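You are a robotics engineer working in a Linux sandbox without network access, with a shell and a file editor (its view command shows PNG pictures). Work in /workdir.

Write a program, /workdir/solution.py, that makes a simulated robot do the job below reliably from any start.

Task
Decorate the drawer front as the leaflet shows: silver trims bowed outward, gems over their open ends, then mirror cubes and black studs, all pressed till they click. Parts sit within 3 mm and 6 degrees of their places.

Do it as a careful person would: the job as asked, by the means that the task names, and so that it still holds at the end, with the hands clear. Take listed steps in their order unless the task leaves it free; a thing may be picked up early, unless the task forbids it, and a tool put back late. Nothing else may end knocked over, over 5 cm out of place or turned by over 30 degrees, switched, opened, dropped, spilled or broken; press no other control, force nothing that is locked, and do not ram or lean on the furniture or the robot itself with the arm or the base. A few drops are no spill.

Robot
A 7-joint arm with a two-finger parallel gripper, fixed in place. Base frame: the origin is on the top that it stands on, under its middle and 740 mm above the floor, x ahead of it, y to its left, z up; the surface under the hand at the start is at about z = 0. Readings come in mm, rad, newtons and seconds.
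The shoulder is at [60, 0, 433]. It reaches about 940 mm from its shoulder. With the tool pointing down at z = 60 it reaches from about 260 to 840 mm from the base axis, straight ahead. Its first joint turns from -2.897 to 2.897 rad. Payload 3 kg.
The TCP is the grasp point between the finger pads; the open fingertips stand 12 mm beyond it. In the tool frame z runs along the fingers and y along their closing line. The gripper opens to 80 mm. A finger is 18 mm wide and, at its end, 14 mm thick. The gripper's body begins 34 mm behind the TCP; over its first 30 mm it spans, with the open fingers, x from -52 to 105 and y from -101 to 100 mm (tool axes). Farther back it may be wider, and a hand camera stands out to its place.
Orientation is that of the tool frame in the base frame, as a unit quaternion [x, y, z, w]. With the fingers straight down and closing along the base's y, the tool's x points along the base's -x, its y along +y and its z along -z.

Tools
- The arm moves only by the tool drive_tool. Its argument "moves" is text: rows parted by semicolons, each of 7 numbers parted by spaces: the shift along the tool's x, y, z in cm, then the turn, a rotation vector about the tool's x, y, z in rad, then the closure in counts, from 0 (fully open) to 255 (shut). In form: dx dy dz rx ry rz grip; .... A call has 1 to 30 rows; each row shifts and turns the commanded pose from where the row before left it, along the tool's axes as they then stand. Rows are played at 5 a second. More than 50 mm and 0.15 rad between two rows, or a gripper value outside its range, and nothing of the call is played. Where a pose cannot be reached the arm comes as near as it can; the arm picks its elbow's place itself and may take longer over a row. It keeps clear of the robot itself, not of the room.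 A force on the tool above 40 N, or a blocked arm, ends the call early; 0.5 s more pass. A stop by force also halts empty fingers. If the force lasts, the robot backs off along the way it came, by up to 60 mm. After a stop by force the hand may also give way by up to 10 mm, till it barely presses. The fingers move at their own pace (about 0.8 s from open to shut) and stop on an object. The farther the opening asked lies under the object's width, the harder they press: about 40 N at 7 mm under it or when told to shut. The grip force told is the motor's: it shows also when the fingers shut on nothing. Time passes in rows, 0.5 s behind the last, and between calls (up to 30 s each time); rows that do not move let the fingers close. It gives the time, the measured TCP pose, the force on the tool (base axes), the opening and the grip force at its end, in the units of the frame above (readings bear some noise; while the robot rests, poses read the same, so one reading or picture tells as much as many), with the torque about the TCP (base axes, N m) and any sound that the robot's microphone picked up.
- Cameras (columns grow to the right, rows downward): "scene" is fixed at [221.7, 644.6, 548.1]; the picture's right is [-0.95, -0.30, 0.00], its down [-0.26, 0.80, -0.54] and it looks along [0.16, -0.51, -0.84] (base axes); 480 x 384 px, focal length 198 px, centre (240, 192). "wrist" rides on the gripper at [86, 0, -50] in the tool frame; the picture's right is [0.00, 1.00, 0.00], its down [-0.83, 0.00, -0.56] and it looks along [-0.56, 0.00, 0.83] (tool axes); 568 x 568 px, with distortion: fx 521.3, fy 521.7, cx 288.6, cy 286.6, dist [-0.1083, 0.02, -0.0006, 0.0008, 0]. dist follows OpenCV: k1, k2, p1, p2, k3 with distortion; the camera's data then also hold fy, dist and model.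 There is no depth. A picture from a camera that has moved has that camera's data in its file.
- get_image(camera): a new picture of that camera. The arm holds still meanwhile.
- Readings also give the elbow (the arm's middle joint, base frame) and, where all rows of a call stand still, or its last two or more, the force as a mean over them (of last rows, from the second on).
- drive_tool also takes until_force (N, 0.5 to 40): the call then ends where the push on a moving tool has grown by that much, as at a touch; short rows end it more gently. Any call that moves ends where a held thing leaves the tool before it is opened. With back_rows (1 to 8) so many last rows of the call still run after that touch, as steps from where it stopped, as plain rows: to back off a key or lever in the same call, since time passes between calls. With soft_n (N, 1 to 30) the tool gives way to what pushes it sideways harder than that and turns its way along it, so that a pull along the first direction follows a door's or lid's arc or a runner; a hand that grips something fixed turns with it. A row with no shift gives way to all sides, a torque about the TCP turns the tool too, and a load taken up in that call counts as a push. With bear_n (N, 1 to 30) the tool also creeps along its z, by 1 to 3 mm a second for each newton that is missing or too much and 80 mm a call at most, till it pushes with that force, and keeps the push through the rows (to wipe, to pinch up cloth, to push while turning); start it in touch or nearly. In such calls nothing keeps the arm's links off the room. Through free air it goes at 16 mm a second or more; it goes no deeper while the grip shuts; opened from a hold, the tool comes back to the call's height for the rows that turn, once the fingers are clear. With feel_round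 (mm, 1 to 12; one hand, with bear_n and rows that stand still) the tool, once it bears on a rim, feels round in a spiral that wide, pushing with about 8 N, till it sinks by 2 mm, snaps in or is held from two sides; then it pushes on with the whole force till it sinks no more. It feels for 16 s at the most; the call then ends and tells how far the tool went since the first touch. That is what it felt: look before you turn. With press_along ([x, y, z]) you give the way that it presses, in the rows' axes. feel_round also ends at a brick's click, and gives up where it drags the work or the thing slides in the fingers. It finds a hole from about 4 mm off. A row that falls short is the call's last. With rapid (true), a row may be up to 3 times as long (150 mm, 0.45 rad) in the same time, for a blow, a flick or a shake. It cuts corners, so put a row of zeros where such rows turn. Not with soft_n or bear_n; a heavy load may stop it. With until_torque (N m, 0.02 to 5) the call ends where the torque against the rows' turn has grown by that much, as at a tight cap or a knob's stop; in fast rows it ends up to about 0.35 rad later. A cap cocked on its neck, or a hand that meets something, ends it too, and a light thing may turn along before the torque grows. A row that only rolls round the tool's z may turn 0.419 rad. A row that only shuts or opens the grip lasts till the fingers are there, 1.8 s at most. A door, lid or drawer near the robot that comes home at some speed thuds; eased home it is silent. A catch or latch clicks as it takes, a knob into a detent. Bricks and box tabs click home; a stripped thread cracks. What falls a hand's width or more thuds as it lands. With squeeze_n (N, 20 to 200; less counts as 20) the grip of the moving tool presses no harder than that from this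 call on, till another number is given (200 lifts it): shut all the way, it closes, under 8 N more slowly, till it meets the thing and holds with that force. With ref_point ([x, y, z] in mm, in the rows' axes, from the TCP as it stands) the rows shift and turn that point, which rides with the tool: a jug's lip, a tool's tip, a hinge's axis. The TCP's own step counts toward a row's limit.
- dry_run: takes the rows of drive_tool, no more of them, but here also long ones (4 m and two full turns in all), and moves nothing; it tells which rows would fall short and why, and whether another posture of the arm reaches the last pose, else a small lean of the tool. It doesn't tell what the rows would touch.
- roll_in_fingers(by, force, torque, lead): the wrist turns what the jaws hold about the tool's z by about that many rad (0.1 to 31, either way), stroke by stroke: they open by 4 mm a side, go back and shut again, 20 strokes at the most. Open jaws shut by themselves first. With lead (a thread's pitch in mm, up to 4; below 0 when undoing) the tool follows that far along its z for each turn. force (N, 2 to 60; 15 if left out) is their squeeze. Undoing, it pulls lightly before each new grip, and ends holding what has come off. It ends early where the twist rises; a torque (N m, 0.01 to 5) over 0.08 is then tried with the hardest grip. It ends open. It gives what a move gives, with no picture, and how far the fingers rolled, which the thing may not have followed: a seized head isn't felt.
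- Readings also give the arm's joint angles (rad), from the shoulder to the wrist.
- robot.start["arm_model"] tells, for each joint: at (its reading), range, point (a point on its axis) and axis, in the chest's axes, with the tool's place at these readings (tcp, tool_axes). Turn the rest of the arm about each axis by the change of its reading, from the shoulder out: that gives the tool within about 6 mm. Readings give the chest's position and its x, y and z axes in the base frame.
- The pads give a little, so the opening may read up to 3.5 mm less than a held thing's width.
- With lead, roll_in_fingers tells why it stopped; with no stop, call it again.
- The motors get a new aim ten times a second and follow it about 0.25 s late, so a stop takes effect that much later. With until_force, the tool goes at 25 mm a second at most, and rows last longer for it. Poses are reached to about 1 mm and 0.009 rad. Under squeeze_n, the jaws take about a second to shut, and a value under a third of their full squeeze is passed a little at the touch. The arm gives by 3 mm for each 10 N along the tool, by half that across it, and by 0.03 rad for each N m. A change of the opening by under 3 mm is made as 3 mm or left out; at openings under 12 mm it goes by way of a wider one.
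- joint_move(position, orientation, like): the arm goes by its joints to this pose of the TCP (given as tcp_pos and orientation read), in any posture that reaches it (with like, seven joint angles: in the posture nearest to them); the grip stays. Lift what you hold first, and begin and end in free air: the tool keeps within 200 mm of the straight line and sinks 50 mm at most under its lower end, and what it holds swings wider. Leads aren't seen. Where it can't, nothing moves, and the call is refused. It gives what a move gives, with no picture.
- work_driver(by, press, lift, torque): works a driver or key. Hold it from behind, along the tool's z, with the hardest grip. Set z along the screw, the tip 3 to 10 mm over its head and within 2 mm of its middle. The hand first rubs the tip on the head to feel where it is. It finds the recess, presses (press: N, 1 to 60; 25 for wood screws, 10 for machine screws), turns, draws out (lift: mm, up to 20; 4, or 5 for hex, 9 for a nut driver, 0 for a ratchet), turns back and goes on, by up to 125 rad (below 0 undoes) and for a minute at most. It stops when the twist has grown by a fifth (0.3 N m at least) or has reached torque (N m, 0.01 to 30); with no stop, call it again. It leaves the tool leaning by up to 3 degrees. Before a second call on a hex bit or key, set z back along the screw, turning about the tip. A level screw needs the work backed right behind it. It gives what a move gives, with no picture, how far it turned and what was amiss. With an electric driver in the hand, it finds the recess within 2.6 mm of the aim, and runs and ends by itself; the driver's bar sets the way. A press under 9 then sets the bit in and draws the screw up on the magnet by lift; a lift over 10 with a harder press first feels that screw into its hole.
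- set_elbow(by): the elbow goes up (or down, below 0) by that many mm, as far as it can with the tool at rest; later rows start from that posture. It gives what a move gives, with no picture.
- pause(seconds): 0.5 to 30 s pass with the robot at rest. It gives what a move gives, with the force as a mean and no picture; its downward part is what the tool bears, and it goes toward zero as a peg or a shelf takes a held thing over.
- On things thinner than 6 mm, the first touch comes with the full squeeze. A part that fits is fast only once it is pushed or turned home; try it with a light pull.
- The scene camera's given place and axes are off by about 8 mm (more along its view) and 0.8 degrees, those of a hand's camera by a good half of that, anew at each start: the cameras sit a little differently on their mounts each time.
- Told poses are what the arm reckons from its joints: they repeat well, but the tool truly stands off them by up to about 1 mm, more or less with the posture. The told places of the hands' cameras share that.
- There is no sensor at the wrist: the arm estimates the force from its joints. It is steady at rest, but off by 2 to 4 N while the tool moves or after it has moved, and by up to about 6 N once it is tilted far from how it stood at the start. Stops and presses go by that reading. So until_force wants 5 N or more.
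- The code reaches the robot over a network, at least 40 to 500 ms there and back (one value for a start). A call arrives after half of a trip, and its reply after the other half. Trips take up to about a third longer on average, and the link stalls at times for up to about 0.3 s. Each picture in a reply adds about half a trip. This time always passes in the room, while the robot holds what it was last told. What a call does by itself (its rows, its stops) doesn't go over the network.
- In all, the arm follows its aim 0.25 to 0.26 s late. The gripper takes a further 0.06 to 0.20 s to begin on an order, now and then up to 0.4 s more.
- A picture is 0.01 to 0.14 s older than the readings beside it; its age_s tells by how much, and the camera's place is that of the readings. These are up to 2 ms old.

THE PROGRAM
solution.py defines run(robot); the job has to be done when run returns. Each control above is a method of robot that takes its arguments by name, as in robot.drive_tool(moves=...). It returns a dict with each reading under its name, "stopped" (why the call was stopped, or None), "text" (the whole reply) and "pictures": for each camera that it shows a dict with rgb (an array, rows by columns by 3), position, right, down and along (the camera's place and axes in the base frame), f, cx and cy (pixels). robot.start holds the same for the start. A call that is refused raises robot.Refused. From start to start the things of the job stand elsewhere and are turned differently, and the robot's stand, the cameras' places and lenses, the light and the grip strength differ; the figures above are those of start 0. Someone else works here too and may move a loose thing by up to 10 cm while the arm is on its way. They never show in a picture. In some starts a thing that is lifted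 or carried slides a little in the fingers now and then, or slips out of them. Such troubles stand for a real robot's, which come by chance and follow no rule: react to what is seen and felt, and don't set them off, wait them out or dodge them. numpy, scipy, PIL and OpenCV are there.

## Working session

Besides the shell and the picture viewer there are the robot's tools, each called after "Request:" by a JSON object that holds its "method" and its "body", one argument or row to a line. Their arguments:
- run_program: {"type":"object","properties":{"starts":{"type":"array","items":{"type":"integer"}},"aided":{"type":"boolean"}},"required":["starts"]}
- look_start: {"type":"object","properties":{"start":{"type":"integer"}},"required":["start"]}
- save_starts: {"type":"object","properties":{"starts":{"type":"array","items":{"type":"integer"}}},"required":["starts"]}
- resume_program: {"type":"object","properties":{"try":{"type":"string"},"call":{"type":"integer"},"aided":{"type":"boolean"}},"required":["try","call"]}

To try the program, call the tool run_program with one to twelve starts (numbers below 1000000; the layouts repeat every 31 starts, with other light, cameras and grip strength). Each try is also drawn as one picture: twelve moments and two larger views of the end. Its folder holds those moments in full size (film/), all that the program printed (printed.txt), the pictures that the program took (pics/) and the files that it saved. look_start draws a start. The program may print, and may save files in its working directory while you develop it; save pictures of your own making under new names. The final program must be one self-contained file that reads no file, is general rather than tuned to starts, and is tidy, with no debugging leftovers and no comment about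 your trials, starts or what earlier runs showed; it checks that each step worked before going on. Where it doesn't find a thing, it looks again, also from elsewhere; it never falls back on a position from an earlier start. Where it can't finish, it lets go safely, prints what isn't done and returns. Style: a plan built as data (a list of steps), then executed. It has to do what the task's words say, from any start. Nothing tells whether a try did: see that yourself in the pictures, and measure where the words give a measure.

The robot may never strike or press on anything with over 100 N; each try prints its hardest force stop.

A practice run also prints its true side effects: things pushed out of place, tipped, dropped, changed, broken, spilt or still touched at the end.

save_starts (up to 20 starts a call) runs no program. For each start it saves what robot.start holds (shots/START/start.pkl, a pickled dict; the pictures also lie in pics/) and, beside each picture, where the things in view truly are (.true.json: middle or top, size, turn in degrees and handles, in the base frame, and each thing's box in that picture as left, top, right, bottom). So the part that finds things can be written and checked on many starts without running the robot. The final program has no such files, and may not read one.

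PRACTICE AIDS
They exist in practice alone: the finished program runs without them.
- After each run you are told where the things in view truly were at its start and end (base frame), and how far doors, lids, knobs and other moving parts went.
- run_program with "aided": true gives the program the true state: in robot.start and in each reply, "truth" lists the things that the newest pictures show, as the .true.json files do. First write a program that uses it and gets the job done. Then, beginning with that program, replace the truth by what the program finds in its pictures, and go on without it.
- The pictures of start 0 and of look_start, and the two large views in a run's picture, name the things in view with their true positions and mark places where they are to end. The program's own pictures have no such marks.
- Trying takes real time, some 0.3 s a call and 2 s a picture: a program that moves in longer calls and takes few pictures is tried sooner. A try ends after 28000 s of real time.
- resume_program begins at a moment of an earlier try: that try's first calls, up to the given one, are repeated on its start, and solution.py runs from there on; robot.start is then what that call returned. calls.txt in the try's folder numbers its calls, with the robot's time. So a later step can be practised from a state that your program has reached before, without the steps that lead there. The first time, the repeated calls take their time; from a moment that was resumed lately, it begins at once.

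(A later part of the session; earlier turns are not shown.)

```bash
cd /workdir && cat src/40_vision.py src/50_parts.py
```

```text
# ---------------------------------------------------------------- seeing the drawer

class Picture:
    """A picture with its camera's data. `mount` corrects the camera's told place."""

    def __init__(self, data, mount=np.eye(4)):
        self.rgb, self.mount = np.asarray(data["rgb"], np.float32), mount
        self.told = np.eye(4)
        self.told[:3] = np.stack([data[key] for key in ("right", "down", "along", "position")], 1)
        self.focal = np.array([data["f"], data.get("fy", data["f"])])
        self.centre = np.array([data["cx"], data["cy"]])
        self.distortion = data.get("dist", np.zeros(5))

    def eye(self):
        return (self.told @ self.mount)[:3, 3]

    def pixels(self, points, mount=None):
        """Where points appear; those far out of view are put outside the picture."""
        seen = local(self.told @ (self.mount if mount is None else mount), points)
        x, y = np.moveaxis(seen[..., :2] / np.maximum(seen[..., 2:], 1), -1, 0)
        k1, k2, p1, p2 = self.distortion[:4]
        r2 = x * x + y * y
        radial = 1 + k1 * r2 + k2 * r2 * r2
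        bent = np.stack([x * radial + 2 * p1 * x * y + p2 * (r2 + 2 * x * x),
                         y * radial + 2 * p2 * x * y + p1 * (r2 + 2 * y * y)], -1)
        return np.where(seen[..., 2:] > 1, bent * self.focal + self.centre, -1e4)

    def shows(self, pixels):
        """Whether pixels lie in the picture, clear of the corners that the open fingers hide."""
        u, v = np.moveaxis(pixels / self.rgb.shape[1::-1], -1, 0)
        return (abs(u - 0.5) < 0.495) & (abs(v - 0.5) < 0.495) & ((v < 0.75) | (abs(u - 0.5) < 0.27))

    def from_above(self, frame, xs, ys):
        """The picture redrawn on a grid in the frame's level plane, and which cells it shows."""
        pixels = np.float32(self.pixels(grid_points(frame, xs, ys)))
        image = cv2.remap(self.rgb, pixels, None, cv2.INTER_LINEAR, borderMode=cv2.BORDER_REPLICATE)
        return image, self.shows(pixels)


def find_board(pictures):
    """The drawer's rough pose, from the green around it, or None."""
    step = 6
    xs, ys = np.arange(-500, 1300, step), np.arange(-1000, 1300, step)
    votes, views = 0, 0
    for picture in pictures:
        image, shown = picture.from_above(pose(z=BOARD_TOP + 4), xs, ys)
        red, green, blue = np.moveaxis(image, -1, 0)
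        votes = votes + shown * np.where((green > 1.02 * red + 1) & (green > 1.04 * blue + 1), 1.0, -0.4)
        views = views + shown
    evidence = (votes / np.maximum(views, 1)).astype(np.float32)
    span = np.arange(-540, 541, step)
    grid = grid_points(pose(), span, span)

    def match(yaw):
        x, y, _ = np.moveaxis(local(pose(yaw=yaw), grid), -1, 0)
        felt = within(x, y, BOARD, -6) & ~within(x, y, DRAWER)
        pattern = np.where(felt, 1, -1.0 * within(x, y, BOARD, 50)) / felt.sum()
        _, score, _, (column, row) = cv2.minMaxLoc(cv2.matchTemplate(evidence, pattern.astype(np.float32), cv2.TM_CCORR))
        return score, yaw, xs[column] - span[0], ys[row] - span[0]

    rough = max(map(match, range(0, 360, 4)))[1]
    score, yaw, x, y = max(map(match, rough + np.arange(-3, 3.1, 0.5)))
    find_board.score = score
    return pose(x, y, 0, yaw) if score > 0.45 else None


def woodiness(picture):
    """High where the picture is orange, near zero where it is white, grey or black."""
    brightness = picture.rgb.sum(-1)
    white = np.median(picture.rgb[brightness >= np.percentile(brightness, 75)], 0)
    red, _, blue = np.moveaxis(picture.rgb / white, -1, 0)
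    return cv2.GaussianBlur(red - blue, (0, 0), 0.7)


def peg_offset(picture, wood, pegs, reach):
    """How many pixels from their expected places the pegs appear."""
    pattern = np.zeros(wood.shape, np.float32)
    for peg in pegs:
        cv2.fillConvexPoly(pattern, cv2.convexHull(picture.pixels(peg).round().astype(np.int32)), 1)
    pattern -= cv2.GaussianBlur(pattern, (0, 0), 8)
    scores = cv2.matchTemplate(np.pad(wood, reach), pattern, cv2.TM_CCORR)
    return np.array(cv2.minMaxLoc(scores)[3]) - reach


def outline_edges(picture, image, solid, reach, offset=0, least=0.02):
    """Points on a convex solid's outline, their outward normals and where the image drops there."""
    corners = picture.pixels(solid) + offset
    first = cv2.convexHull(corners.astype(np.float32), returnPoints=False)[:, 0]
    second = np.roll(first, -1)
    sides = corners[second] - corners[first]
    lengths = np.linalg.norm(sides, axis=1)
    ends = np.r_[0, np.cumsum(lengths)]
    walk = np.arange(0, ends[-1], 3.0)
    side = np.searchsorted(ends, walk, "right") - 1
    share = ((walk - ends[side]) / lengths[side])[:, None]
    points = solid[first[side]] * (1 - share) + solid[second[side]] * share
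    expected = corners[first[side]] + share * sides[side]
    normals = sides[side][:, ::-1] * [1, -1] / lengths[side, None]
    normals *= np.sign(dot(normals, expected - corners.mean(0)))[:, None]
    steps = np.arange(-reach, reach + 0.1, 0.5)
    probes = expected[:, None] + steps[:, None] * normals[:, None]
    drop = -2 * np.gradient(ndimage.map_coordinates(image, [probes[..., 1], probes[..., 0]], order=1), axis=1)
    best = np.clip(drop.argmax(1), 1, len(steps) - 2)
    before, peak, after = (drop[np.arange(len(best)), best + i] for i in (-1, 0, 1))
    fine = steps[best] + 0.5 * np.clip((before - after) / (2 * (before - 2 * peak + after) - 1e-9), -1, 1)
    return tuple(values[peak > least] for values in (points, normals, expected + fine[:, None] * normals))


def small_motion(values):
    """A pose from a shift in mm and a rotation vector in hundredths of a rad."""
    motion = pose(*values[:3])
    motion[:3, :3] = Rotation.from_rotvec(np.asarray(values[3:]) / 100).as_matrix()
    return motion


def calibrate(pictures, drawer):
    """The drawer's pose and the camera's mount that best explain the pegs' outlines, or None."""
    woods = [woodiness(picture) for picture in pictures]
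    values = np.zeros(9)

    def unpack(values):
        return drawer @ pose(values[0], values[1], 0, values[2]), small_motion(values[3:])

    for reach in (5, 5, 3, 2.5):
        frame, mount = unpack(values)
        edges = []
        for picture, wood in zip(pictures, woods):
            picture.mount = mount
            pegs = [placed(frame, peg) for peg in WOODEN_PEGS]
            pegs = [peg for peg in pegs if picture.shows(picture.pixels(peg)).all()]
            offset = peg_offset(picture, wood, pegs, 50) if reach > 3 else 0
            for peg in pegs:
                points, normals, seen = outline_edges(picture, wood, peg, reach, offset)
                edges.append((picture, local(frame, points), normals, seen))

        def misses(values):
            frame, mount = unpack(values)
            return np.concatenate([dot(picture.pixels(placed(frame, points), mount) - seen, normals)
                                   for picture, points, normals, seen in edges] + [0.3 * values])

        if sum(len(points) for _, points, _, _ in edges) < 60 * len(pictures):
            return None
        fit = optimize.least_squares(misses, values, loss="soft_l1", f_scale=0.7, max_nfev=20)
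        values = fit.x
    calibrate.info = values, np.median(abs(fit.fun)), len(fit.fun)
    return unpack(values) if np.median(abs(fit.fun)) < 1.0 else None


# ---------------------------------------------------------------- seeing the loose parts

GLOSS = -0.65   # the lightest shade that the drawer's black stripes take


def edge_directions(image, floor):
    """Edges as a strength that levels off at 1, times the cosine and sine of twice their direction."""
    image = image.reshape(*image.shape[:2], -1)
    dy, dx = np.gradient(image, axis=(0, 1))
    strength = (dx * dx + dy * dy).sum(-1) + floor ** 2
    return np.float32(np.dstack([(dx * dx - dy * dy).sum(-1) / strength, 2 * (dx * dy).sum(-1) / strength]))


def cues(image, step):
    """How silvery, black, wooden and faceted the cells of an image are, and their edge directions."""
    logs = cv2.GaussianBlur(np.log(image + 8), (0, 0), 0.7)
    red, green, blue = np.moveaxis(logs, -1, 0)
    plain = np.clip(1.15 - (green - blue + 0.6 * np.maximum(green - red, 0)) / 0.26, 0, 1)
    around = cv2.medianBlur(np.clip(45 * (red + green) / 2, 0, 255).astype(np.uint8), int(25 / step) * 2 + 1) / 45
    black = np.clip((around - (red + green) / 2 - 0.15) / 0.45, 0, 1)
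    edges = edge_directions(np.stack([logs.mean(-1), 1.5 * (green - red), 1.5 * (green - blue)], -1), 0.075)
    strength, common = (cv2.GaussianBlur(layer, (0, 0), 2 / step) for layer in (np.linalg.norm(edges, axis=-1), edges))
    return {"silvery": plain * (1 - black), "black": black * (0.3 + 0.7 * plain), "frame": 0 * plain,
            "wooden": np.clip(np.minimum((red - blue - 0.2) / 0.3, 2 - 4 * (around - red)), 0, 1),
            "faceted": np.clip((strength - np.linalg.norm(common, axis=-1) - 0.08) / 0.2, 0, 1)}, edges


@dataclass(frozen=True, eq=False)
class Look:
    """How a part looks from above while it rests in a certain way."""

    kind: Kind
    rest: np.ndarray   # its pose on a level top
    level: float       # the height of its outline
    period: int        # the turn after which it looks the same
    cue: str
    least: float       # the score from which it counts as seen
    on_drawer: bool = False

    @functools.cache
    def pattern(self, yaw, step, eye=(0, 0, 1e6)):
        """Weights for its cue and the edges, which give 1 for a perfect match; the eye is in the frame of its place."""
        solids = [placed(pose(yaw=yaw) @ self.rest, solid) for solid in self.kind.solids]
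        if self.kind is CUBE or (self.kind is not STUD and self.rest[2, 2] == 1):   # upright sides only mirror
            solids = [solid[solid[:, 2] > self.level - 2] for solid in solids]
        half, fine = int(self.radius() / step) + int(9 / step), 4
        mask = np.zeros(((2 * half + 1) * fine,) * 2, np.float32)
        for solid in solids:
            corners = ((along_rays(np.array(eye), solid, self.level)[:, :2] / step + half + 0.5) * fine - 0.5) * 16
            cv2.fillConvexPoly(mask, cv2.convexHull(corners.round().astype(np.int32)), 1, shift=4)
        outside, inside = (cv2.distanceTransform(np.uint8(mask == value), cv2.DIST_L2, 5) * step / fine for value in (0, 1))
        band = (outside > 0) & (outside < 4)
        if self.cue == "wooden":   # a face round a socket
            mask, band = mask * (inside < 8), inside > 8.5
        elif self.kind is CUBE:    # a bright frame round a mirror
            mask *= inside < 1.7
        mask, band = (cv2.resize(np.float32(layer), None, fx=1 / fine, fy=1 / fine, interpolation=cv2.INTER_AREA)
                      for layer in (mask, band))
        edges = edge_directions(cv2.GaussianBlur(mask, (0, 0), 0.6), 1.0)
        weights = np.dstack([mask / mask.sum() - band / band.sum(), edges / np.linalg.norm(edges, axis=-1).sum()])
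        return np.float32(weights if self.cue == "frame" else weights / 2)

    def radius(self):
        return np.linalg.norm(placed(self.rest, np.vstack(self.kind.solids))[:, :2], axis=1).max()


def lying(kind, tilt, roll):
    """The pose on a level top of a part that has fallen over toward its x."""
    return Part(kind, pose(pitch=tilt) @ pose(yaw=roll)).rest()


TUMBLED = [(GEM, lying(GEM, 84, -90), 16, 360, "silvery", 0.38), (GEM, lying(GEM, 71, 90), 19, 360, "silvery", 0.38),
           (GEM, lying(GEM, 180, -90), 18, 120, "silvery", 0.45), (STUD, lying(STUD, 90, 0), 10, 360, "black", 0.47),
           (CUBE, lying(CUBE, 180, 0), 24.5, 90, "wooden", 0.5)]
BOARD_LOOKS = [Look(*entry) for entry in [(TRIM, pose(), 24, 360, "silvery", 0.42), (GEM, pose(), 25.5, 120, "silvery", 0.45),
                                          (CUBE, pose(), 24.5, 90, "silvery", 0.48), (STUD, pose(), 10, 1, "black", 0.45)] + TUMBLED]
DRAWER_LOOKS = [Look(*entry, True) for entry in [(TRIM, pose(), 24, 360, "faceted", 0.4), (GEM, pose(), 25.5, 120, "faceted", 0.45),
                                                 (CUBE, pose(), 24.5, 90, "frame", 0.47), (STUD, pose(), 10, 1, "black", 0.47)] + TUMBLED]


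@dataclass(eq=False)
class Sighting:
    score: float
    look: Look
    place: np.ndarray   # level, on the top that the part rests on

    def part(self):
        return Part(self.look.kind, self.place @ self.look.rest)


def support(drawer, point):
    """The height of the top under this point."""
    x, y, _ = local(drawer, point)
    return SEAT if within(x, y, DRAWER) else BOARD_TOP if within(x, y, BOARD) else 0.0


def along_rays(eye, points, height):
    """Where the lines from the eye through the points pass this height."""
    return eye + (points - eye) * (height - eye[2]) / (points[..., 2:] - eye[2])


def behind_plate(eye, points):
    return np.logical_or(*(within(*np.moveaxis(along_rays(eye, points, z)[..., :2], -1, 0), PLATE, 4) for z in ROBOT_PLATE[:2, 2]))


def overlap(a, b):
    """Whether two parts would stand in each other."""
    middles = [np.array([solid.mean(0)[:2] for solid in part.solids()]) for part in (a, b)]
    return np.linalg.norm(middles[0][:, None] - middles[1], axis=-1).min() < 17


def distinct(sightings):
    """The sightings that do not overlap a better one."""
    kept = []
    for sighting in sightings:
        if not any(overlap(sighting.part(), other.part()) for other in kept):
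            kept.append(sighting)
    return kept


class Finder:
    """Finds loose parts: on the board by their colours, on the drawer by how its top has changed."""

    TOP = np.arange(-223, 224), np.arange(-78, 79)

    def __init__(self, world, pictures):
        self.world = world
        colours, shades = zip(*map(self.top, pictures))
        white = np.median([np.median(seen, 0) for seen in colours], 0)
        self.white = (white / white.mean()).astype(np.float32)
        self.bare = np.ma.median(np.ma.stack(shades), 0)

    def hidden(self, picture, solids):
        """The cells of the drawer's top that these solids hide in the picture."""
        mask = np.zeros((len(self.TOP[1]), len(self.TOP[0])), np.uint8)
        for solid in solids:
            cv2.fillConvexPoly(mask, cv2.convexHull(self.spots(picture, solid).round().astype(np.int32)), 1)
        return cv2.dilate(mask, np.ones((5, 5))) > 0

    def spots(self, picture, points):
        """The cells of the drawer's top that lie behind these points in the picture."""
        return local(self.world.drawer, along_rays(picture.eye(), points, SEAT))[..., :2] - (self.TOP[0][0], self.TOP[1][0])

    def top(self, picture):
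        """The drawer's top from above: its colours and its shades relative to its white, masked where it does not show."""
        frame = shifted(self.world.drawer, SEAT * UP)
        image, shown = picture.from_above(frame, *self.TOP)
        shown &= ~behind_plate(picture.eye(), grid_points(frame, *self.TOP))
        shown &= ~self.hidden(picture, [placed(self.world.drawer, peg) for peg in WOODEN_PEGS + METAL_PINS])
        shades = np.log(image.mean(-1) + 30)
        return image[shown], np.ma.masked_array(shades - np.percentile(shades[shown] if shown.any() else 0, 70), ~shown)

    @functools.lru_cache(1)
    def changes(self, picture):
        """Layers on the drawer's top: how unlike the bare top it is, where fitted parts hide it, and ones."""
        shades = self.top(picture)[1]
        clear = ~self.hidden(picture, [solid for part in self.world.fitted for solid in part.solids()])
        darkest, brightest = ndimage.minimum_filter(self.bare.filled(9), 5), ndimage.maximum_filter(self.bare.filled(-9), 5)
        known, white = clear & ~shades.mask & ~self.bare.mask, darkest > GLOSS
        gain = np.where(known & white, (shades - self.bare).data, 0)
        shades = shades.data - (cv2.medianBlur(np.uint8(np.clip(128 + 100 * gain, 0, 255)), 61) / 100 - 1.28)
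        excess = np.maximum(white * (darkest - shades), shades - np.maximum(brightest, GLOSS))
        change = cv2.morphologyEx(np.clip((excess - 0.08) / 0.2, 0, 1) * known, cv2.MORPH_CLOSE, np.ones((5, 5)))
        around = ndimage.gaussian_filter(change * known, 4) / (ndimage.gaussian_filter(1.0 * known, 4) + 0.01)
        change = np.maximum(np.where(known, change, around), ndimage.binary_fill_holes(change > 0.5))
        return np.stack([change, ~clear, np.ones_like(change)], -1).astype(np.float32)

    def field(self, picture, frame, xs, ys, look):
        """The look's cue and the edges, on a grid in the frame's level plane."""
        image, shown = picture.from_above(frame, xs, ys)
        (layers, edges), cells = cues(image / self.white, xs[1] - xs[0]), grid_points(frame, xs, ys)
        weight = 1.0 * (shown & ~behind_plate(picture.eye(), cells))
        if look.on_drawer:
            spots = np.float32(self.spots(picture, cells))
            change, hidden, on_top = cv2.split(cv2.remap(self.changes(picture), spots, None, cv2.INTER_LINEAR))
            layers["silvery"] += change - on_top * layers["silvery"]
            layers["black"] *= change
            weight *= 1 - hidden
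        return np.float32(np.dstack([layers[look.cue], edges]) * weight[..., None])

    def sight(self, picture, box, looks, floor=BOARD_TOP):
        """What a picture shows that is like these looks, with its middle in this box of the drawer's frame."""
        drawer, step, found = self.world.drawer, 1.25, []
        for look in looks:
            half, level = len(look.pattern(0, step)) // 2, look.level + (SEAT if look.on_drawer else min(floor, BOARD_TOP))
            xs, ys = (np.arange(low - half * step, high + half * step, step) for low, high in (box[:2], box[2:]))
            field = self.field(picture, shifted(drawer, level * UP), xs, ys, look)
            if not look.on_drawer:
                field[(ys[:, None] > 215) | within(xs, ys[:, None], DRAWER, 4)] = 0
            yaws = range(0, look.period, 4 if look.kind is TRIM else 10)
            scores = np.stack([cv2.matchTemplate(field, look.pattern(yaw, step), cv2.TM_CCORR) for yaw in yaws])
            best = scores.max(0)
            peaks = (best > look.least - 0.1 * look.on_drawer) & (best == ndimage.maximum_filter(best, 11))
            for row, column in np.argwhere(peaks):
                point = placed(drawer, (xs[column + half], ys[row + half], level))
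                top = support(drawer, point)
                place = pose(*along_rays(picture.eye(), point, top + look.level)[:2], top,
                             yaw_of(drawer) + yaws[scores[:, row, column].argmax()])
                if look.on_drawer == (top == SEAT):
                    found.append(Sighting(best[row, column], look, place))
        return sorted(found, key=lambda entry: -entry.score)

    def sharpen(self, picture, sighting):
        """The same sighting, fitted to a fraction of a millimetre."""
        step, look = 0.4, sighting.look
        pattern = look.pattern(0, step, tuple(local(sighting.place, picture.eye())))
        half = len(pattern) // 2
        span = np.arange(-half - 60, half + 61) * step
        field = self.field(picture, shifted(sighting.place, look.level * UP), span, span, look)

        def misfit(values):
            warp = cv2.getRotationMatrix2D((half, half), -values[2], 1)
            warp[:, 2] += 60 + values[:2] / step
            window = cv2.warpAffine(field, warp, pattern.shape[:2], flags=cv2.INTER_LINEAR | cv2.WARP_INVERSE_MAP)
            return -float((window * pattern).sum())

        turn = 0 if look.period == 1 else 60 / look.radius()
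        simplex = [[-0.5, -0.5, -turn / 2], [1, 0, 0], [0, 1, 0], [0, 0, turn]]
        fit = optimize.minimize(misfit, np.zeros(3), method="Nelder-Mead",
                                options={"initial_simplex": simplex, "xatol": 0.03, "fatol": 1e-4})
        return Sighting(-fit.fun, look, sighting.place @ pose(*fit.x[:2], 0, fit.x[2]))

    def shows_socket(self, picture, part):
        """Whether the socket is where this pose has it: a cube's face is wooden there, a stud's has a dark hole."""
        span = np.arange(-8, 8.1, 0.25)
        logs = np.log(picture.from_above(part.pose, span, span)[0] / self.white + 8)
        if part.kind is CUBE:
            return np.percentile(logs[..., 0] - logs[..., 2], 30) > 0.45
        radius = np.hypot(span, span[:, None])
        note("hole %.2f" % (np.median(logs[abs(radius - 4.3) < 0.6]) - np.median(logs[radius < 2.2])))
        return np.median(logs[abs(radius - 4.3) < 0.6]) - np.median(logs[radius < 2.2]) > 0.45


def has_slid(before, after, part):
    """Whether the held part's edges show elsewhere in the second of two pictures from the hand."""
    def edges(image):
        return edge_directions(cv2.GaussianBlur(np.log(image + 20), (0, 0), 1.2), 0.02)

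    grey, reach = before.rgb.mean(-1), 30
    mask = np.zeros(grey.shape, np.float32)
    for solid in part.solids():
        cv2.fillConvexPoly(mask, cv2.convexHull(before.pixels(solid).round().astype(np.int32)), 1)
    mask = cv2.dilate(mask, np.ones((9, 1)))
    x, y, width, height = cv2.boundingRect(np.uint8(mask))
    field = np.pad(edges(after.rgb.mean(-1)), ((reach,), (reach,), (0,)))[y:y + height + 2 * reach, x:x + width + 2 * reach]
    scores = []
    for turn in (0, 6, -6, 9, -9, 12, -12):
        warp = cv2.getRotationMatrix2D((x + width / 2, y + height / 2), turn, 1)
        image, weight = (cv2.warpAffine(layer, warp, grey.shape[::-1], borderMode=cv2.BORDER_REPLICATE) for layer in (grey, mask))
        pattern = (edges(image) * weight[..., None])[y:y + height, x:x + width]
        scores.append(cv2.matchTemplate(field, pattern, cv2.TM_CCORR) / (pattern ** 2).sum())
    in_place = scores[0][reach - 4:reach + 5, reach - 4:reach + 5].max()
    scores[0][reach - 7:reach + 8, reach - 7:reach + 8] = 0
    note("slide %s %.2f %.2f" % (part.kind.name, in_place, in_place / np.max(scores)))
    return in_place < (1.35 if part.kind is GEM else 1.03) * np.max(scores)
```

```bash
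cd /workdir && cat src/60_plan.py
```

```text
# ---------------------------------------------------------------- choosing grasps

LEANS = (0, 10, -10, 20, -20, 30, -26, 37, 43, 50, 60)
HOVER = 62.0


@dataclass(eq=False)
class Grasp:
    hand: np.ndarray
    width: float     # of the part, between the fingers
    opening: float   # of the fingers as they come down
    play: float      # how much higher the hand may take hold
    cost: float


@dataclass(eq=False)
class Transfer:
    part: Part
    grasp: Grasp
    target: np.ndarray   # the part's pose at the end


def tilt_of(frame):
    return np.degrees(np.arccos(np.clip(abs(frame[2, 2]), 0, 1)))


def grasps_of(world, part):
    """The ways to take a part with the fingers closing level."""
    relief, most = world.relief(), 4 if part.upright() else 8
    for point, yaw, width in part.kind.grasps:
        turned = part.pose @ pose(yaw=yaw + 90)
        if abs(turned[2, 0]) > 0.2:
            continue
        yaw = yaw_of(turned) - 90
        for lean, slide in itertools.product(LEANS, (0, 2.5, -2.5, 5, -5) if part.kind is not TRIM else (0,)):
            hand = hand_pose(placed(part.pose, point) + placed(pose(yaw=yaw), (slide, 0, 0)), yaw, lean)
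            for spare in (16, 8):
                rise = relief.shortfall(hand, width + spare)
                if rise <= most:
                    cost = 0.06 * np.hypot(*point[:2]) + 0.15 * abs(slide) + 0.03 * (16 - spare) + 0.05 * rise
                    yield Grasp(shifted(hand, rise * UP), width, width + spare, most - rise, cost + world.mistrust(hand))
                    break


def plan_transfer(world, part, targets, steepest, aside=(0, 0, 0)):
    """The easiest way to carry a part to one of the targets, (cost, pose), coming down so far aside of it; or None."""
    after, options, strains = world.changed(part).relief(), [], {}
    for grasp in grasps_of(world, part):
        grip = np.linalg.inv(part.pose) @ grasp.hand
        for extra, target in targets:
            end = target @ grip
            if end[2, 2] < -np.cos(np.radians(steepest)):
                options.append((grasp.cost + extra + (tilt_of(end) / 22) ** 2, grasp, end, target))

    def strain(frame, aside=(0, 0, 0)):
        key = (*np.round(frame[:3, 3] / 2.5), *np.round(frame[:3, :3], 2).flat)
        if key not in strains:
            strains[key] = world.strain(frame, shifted(frame, 25 * UP + aside), shifted(frame, HOVER * UP + aside))
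        return strains[key]

    best, least = None, np.inf
    for cost, grasp, end, target in sorted(options, key=lambda option: option[0]):
        if cost >= least:
            break
        if not np.isfinite(strain(grasp.hand)):
            continue
        rise = after.shortfall(shifted(end, -1.5 * UP), grasp.width + 7)
        level = abs(target[2, 2] - part.pose[2, 2]) < 0.05   # then the hand can hold it higher, else it drops that far
        if rise > (grasp.play + 1 if level else 4):
            continue
        cost += (0.05 if level else 0.8) * rise + strain(grasp.hand) + strain(end, aside) + world.mistrust(end)
        cost += 0.002 * abs((yaw_of(end) - yaw_of(grasp.hand) + 180) % 360 - 180)
        if cost < least:
            best, least = Transfer(part, replace(grasp, hand=shifted(grasp.hand, level * rise * UP)), target), cost
    return best


def plan_fitting(world, part, place, aside):
    """A way to bring a part straight to its place, or None."""
    if not part.upright():
        return None
    return plan_transfer(world, part, [(0, place @ pose(yaw=turn)) for turn in part.kind.turns], 44, aside)


def free_spots(world, part, count=8):
    """Spots on the board with room for the part and the fingers, easy to reach and near it: (cost, point)."""
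    spots = placed(world.drawer, lattice(np.arange(-390, 391, 15), np.arange(-75, 166, 15), [BOARD_TOP]))
    spots = spots[world.relief().gap(spots, 58 if part.kind is TRIM else 38) > -1]
    spots = spots[~within(spots[:, 0], spots[:, 1], PLATE, 115)]
    reach = np.linalg.norm(spots[:, :2] - SHOULDER[:2], axis=1)
    costs = np.linalg.norm(spots - part.pose[:3, 3], axis=1) / 400 + np.maximum(0, abs(reach - 480) - 130) / 80
    chosen = []
    for index in np.argsort(costs):
        if all(np.linalg.norm(spots[index] - spot) > 55 for _, spot in chosen):
            chosen.append((costs[index], spots[index]))
    return chosen[:count]


def next_rests(part):
    """Poses on a level top from which the part settles upright or, if it is upside down now, on its side."""
    if part.upright():
        return [pose()]
    if part.pose[2, 2] < -0.7:
        return [lying(part.kind, 102, turn - 90) for turn in part.kind.turns]
    heading = np.degrees(np.arctan2(part.pose[1, 2], part.pose[0, 2]))
    roll = yaw_of(pose(pitch=-np.degrees(np.arccos(part.pose[2, 2]))) @ pose(yaw=-heading) @ part.pose)
    return [lying(part.kind, 12, roll)]


def resting_places(world, part, rests):
    return [(cost, pose(*spot, yaw) @ rest) for cost, spot in free_spots(world, part) for yaw in range(0, 360, 30) for rest in rests]


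def plan_moving(world, part):
    """A way to put a part on a free spot of the board, turning it toward upright; or None."""
    return plan_transfer(world, part, resting_places(world, part, next_rests(part)), 66)


def plan_turning(world, part):
    """A way to lay a fallen part down elsewhere, so that it can be turned toward upright from there; or None."""
    for _, target in resting_places(world, part, [part.rest()]) if can_take(world, part) else ():
        moved, transfer = Part(part.kind, target), plan_transfer(world, part, [(0, target)], 44)
        if transfer and plan_moving(world.changed(part, moved), moved):
            return transfer
    return None


def can_take(world, part):
    return any(np.isfinite(world.strain(grasp.hand, shifted(grasp.hand, HOVER * UP))) for grasp in grasps_of(world, part))


def blockers(world, part):
    """The loose parts without which the hand could take this one."""
    near = [other for other in world.loose if other is not part and apart(other.pose, part.pose) < 130]
    return [other for other in near if can_take(world.changed(other), part)]


def plan_push(world, part):
    """The hand's poses before and after a push with shut fingers that brings the part into the open, or None."""
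    relief, others, points = world.relief(), world.changed(part).relief(), np.vstack(part.solids())
    floor, options = support(world.drawer, part.middle()), []
    for heading, length in itertools.product(range(0, 360, 15), (40, 65)):
        way = pose(yaw=heading)[:3, 0]
        moved = Part(part.kind, shifted(part.pose, length * way))
        if (others.gap(points + np.linspace(10, length, 8)[:, None, None] * way, 2).min() < -2
                or support(world.drawer, moved.middle() + 20 * way) != floor):
            continue
        for turn, lean in itertools.product((0, 90, 180, 270), LEANS[:5]):
            hands = [hand_pose((*(part.middle() - back * way)[:2], floor + 17), heading + turn, lean) for back in range(18, 80, 3)]
            start = next((shifted(hand, -4 * way) for hand in hands if relief.shortfall(hand, SHUT) == 0), None)
            if start is not None:
                path = [shifted(start, along * way) for along in np.linspace(0, length + 6, 5)]
                if relief.shortfall(start, SHUT) == 0 and all(others.shortfall(hand, SHUT) == 0 for hand in path):
                    cost = apart(start, part.pose) / 10 + length / 50 + abs(lean) / 20 + (turn % 180) / 200
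                    options.append((cost, start, path[-1], moved))
    for _, start, end, moved in sorted(options, key=lambda option: option[0])[:60]:
        if np.isfinite(world.strain(start, shifted(start, HOVER * UP), end)) and can_take(world.changed(part, moved), moved):
            return start, end
    return None


def way_out(points):
    """The shortest level shift that brings these points out from under the robot's plate."""
    x, y, _ = points[within(points[:, 0], points[:, 1], PLATE, 10)].T
    if not len(x):
        return np.zeros(3)
    shifts = np.array([(PLATE[1] + 10 - x.min(), 0, 0), (0, PLATE[2] - 10 - y.max(), 0), (0, PLATE[3] + 10 - y.min(), 0)])
    return min(shifts, key=np.linalg.norm)


def next_tap(place, kind, misses):
    """The offset from the place at which the pegs are most likely to be found, after these misses."""
    span = np.arange(-6, 6.1, 0.5)
    offsets = lattice(span, [0] if kind is TRIM else span, [0]) @ place[:3, :3].T
    chance = np.exp(-np.linalg.norm(offsets, axis=1) / 1.1)
    for miss in misses:
        chance *= 1 - 0.97 * np.exp(-(np.linalg.norm((offsets - miss)[:, :2], axis=1) / 1.2) ** 4)
    return offsets[((np.linalg.norm(offsets[:, None] - offsets, axis=-1) < 1.1) @ chance).argmax()]
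```

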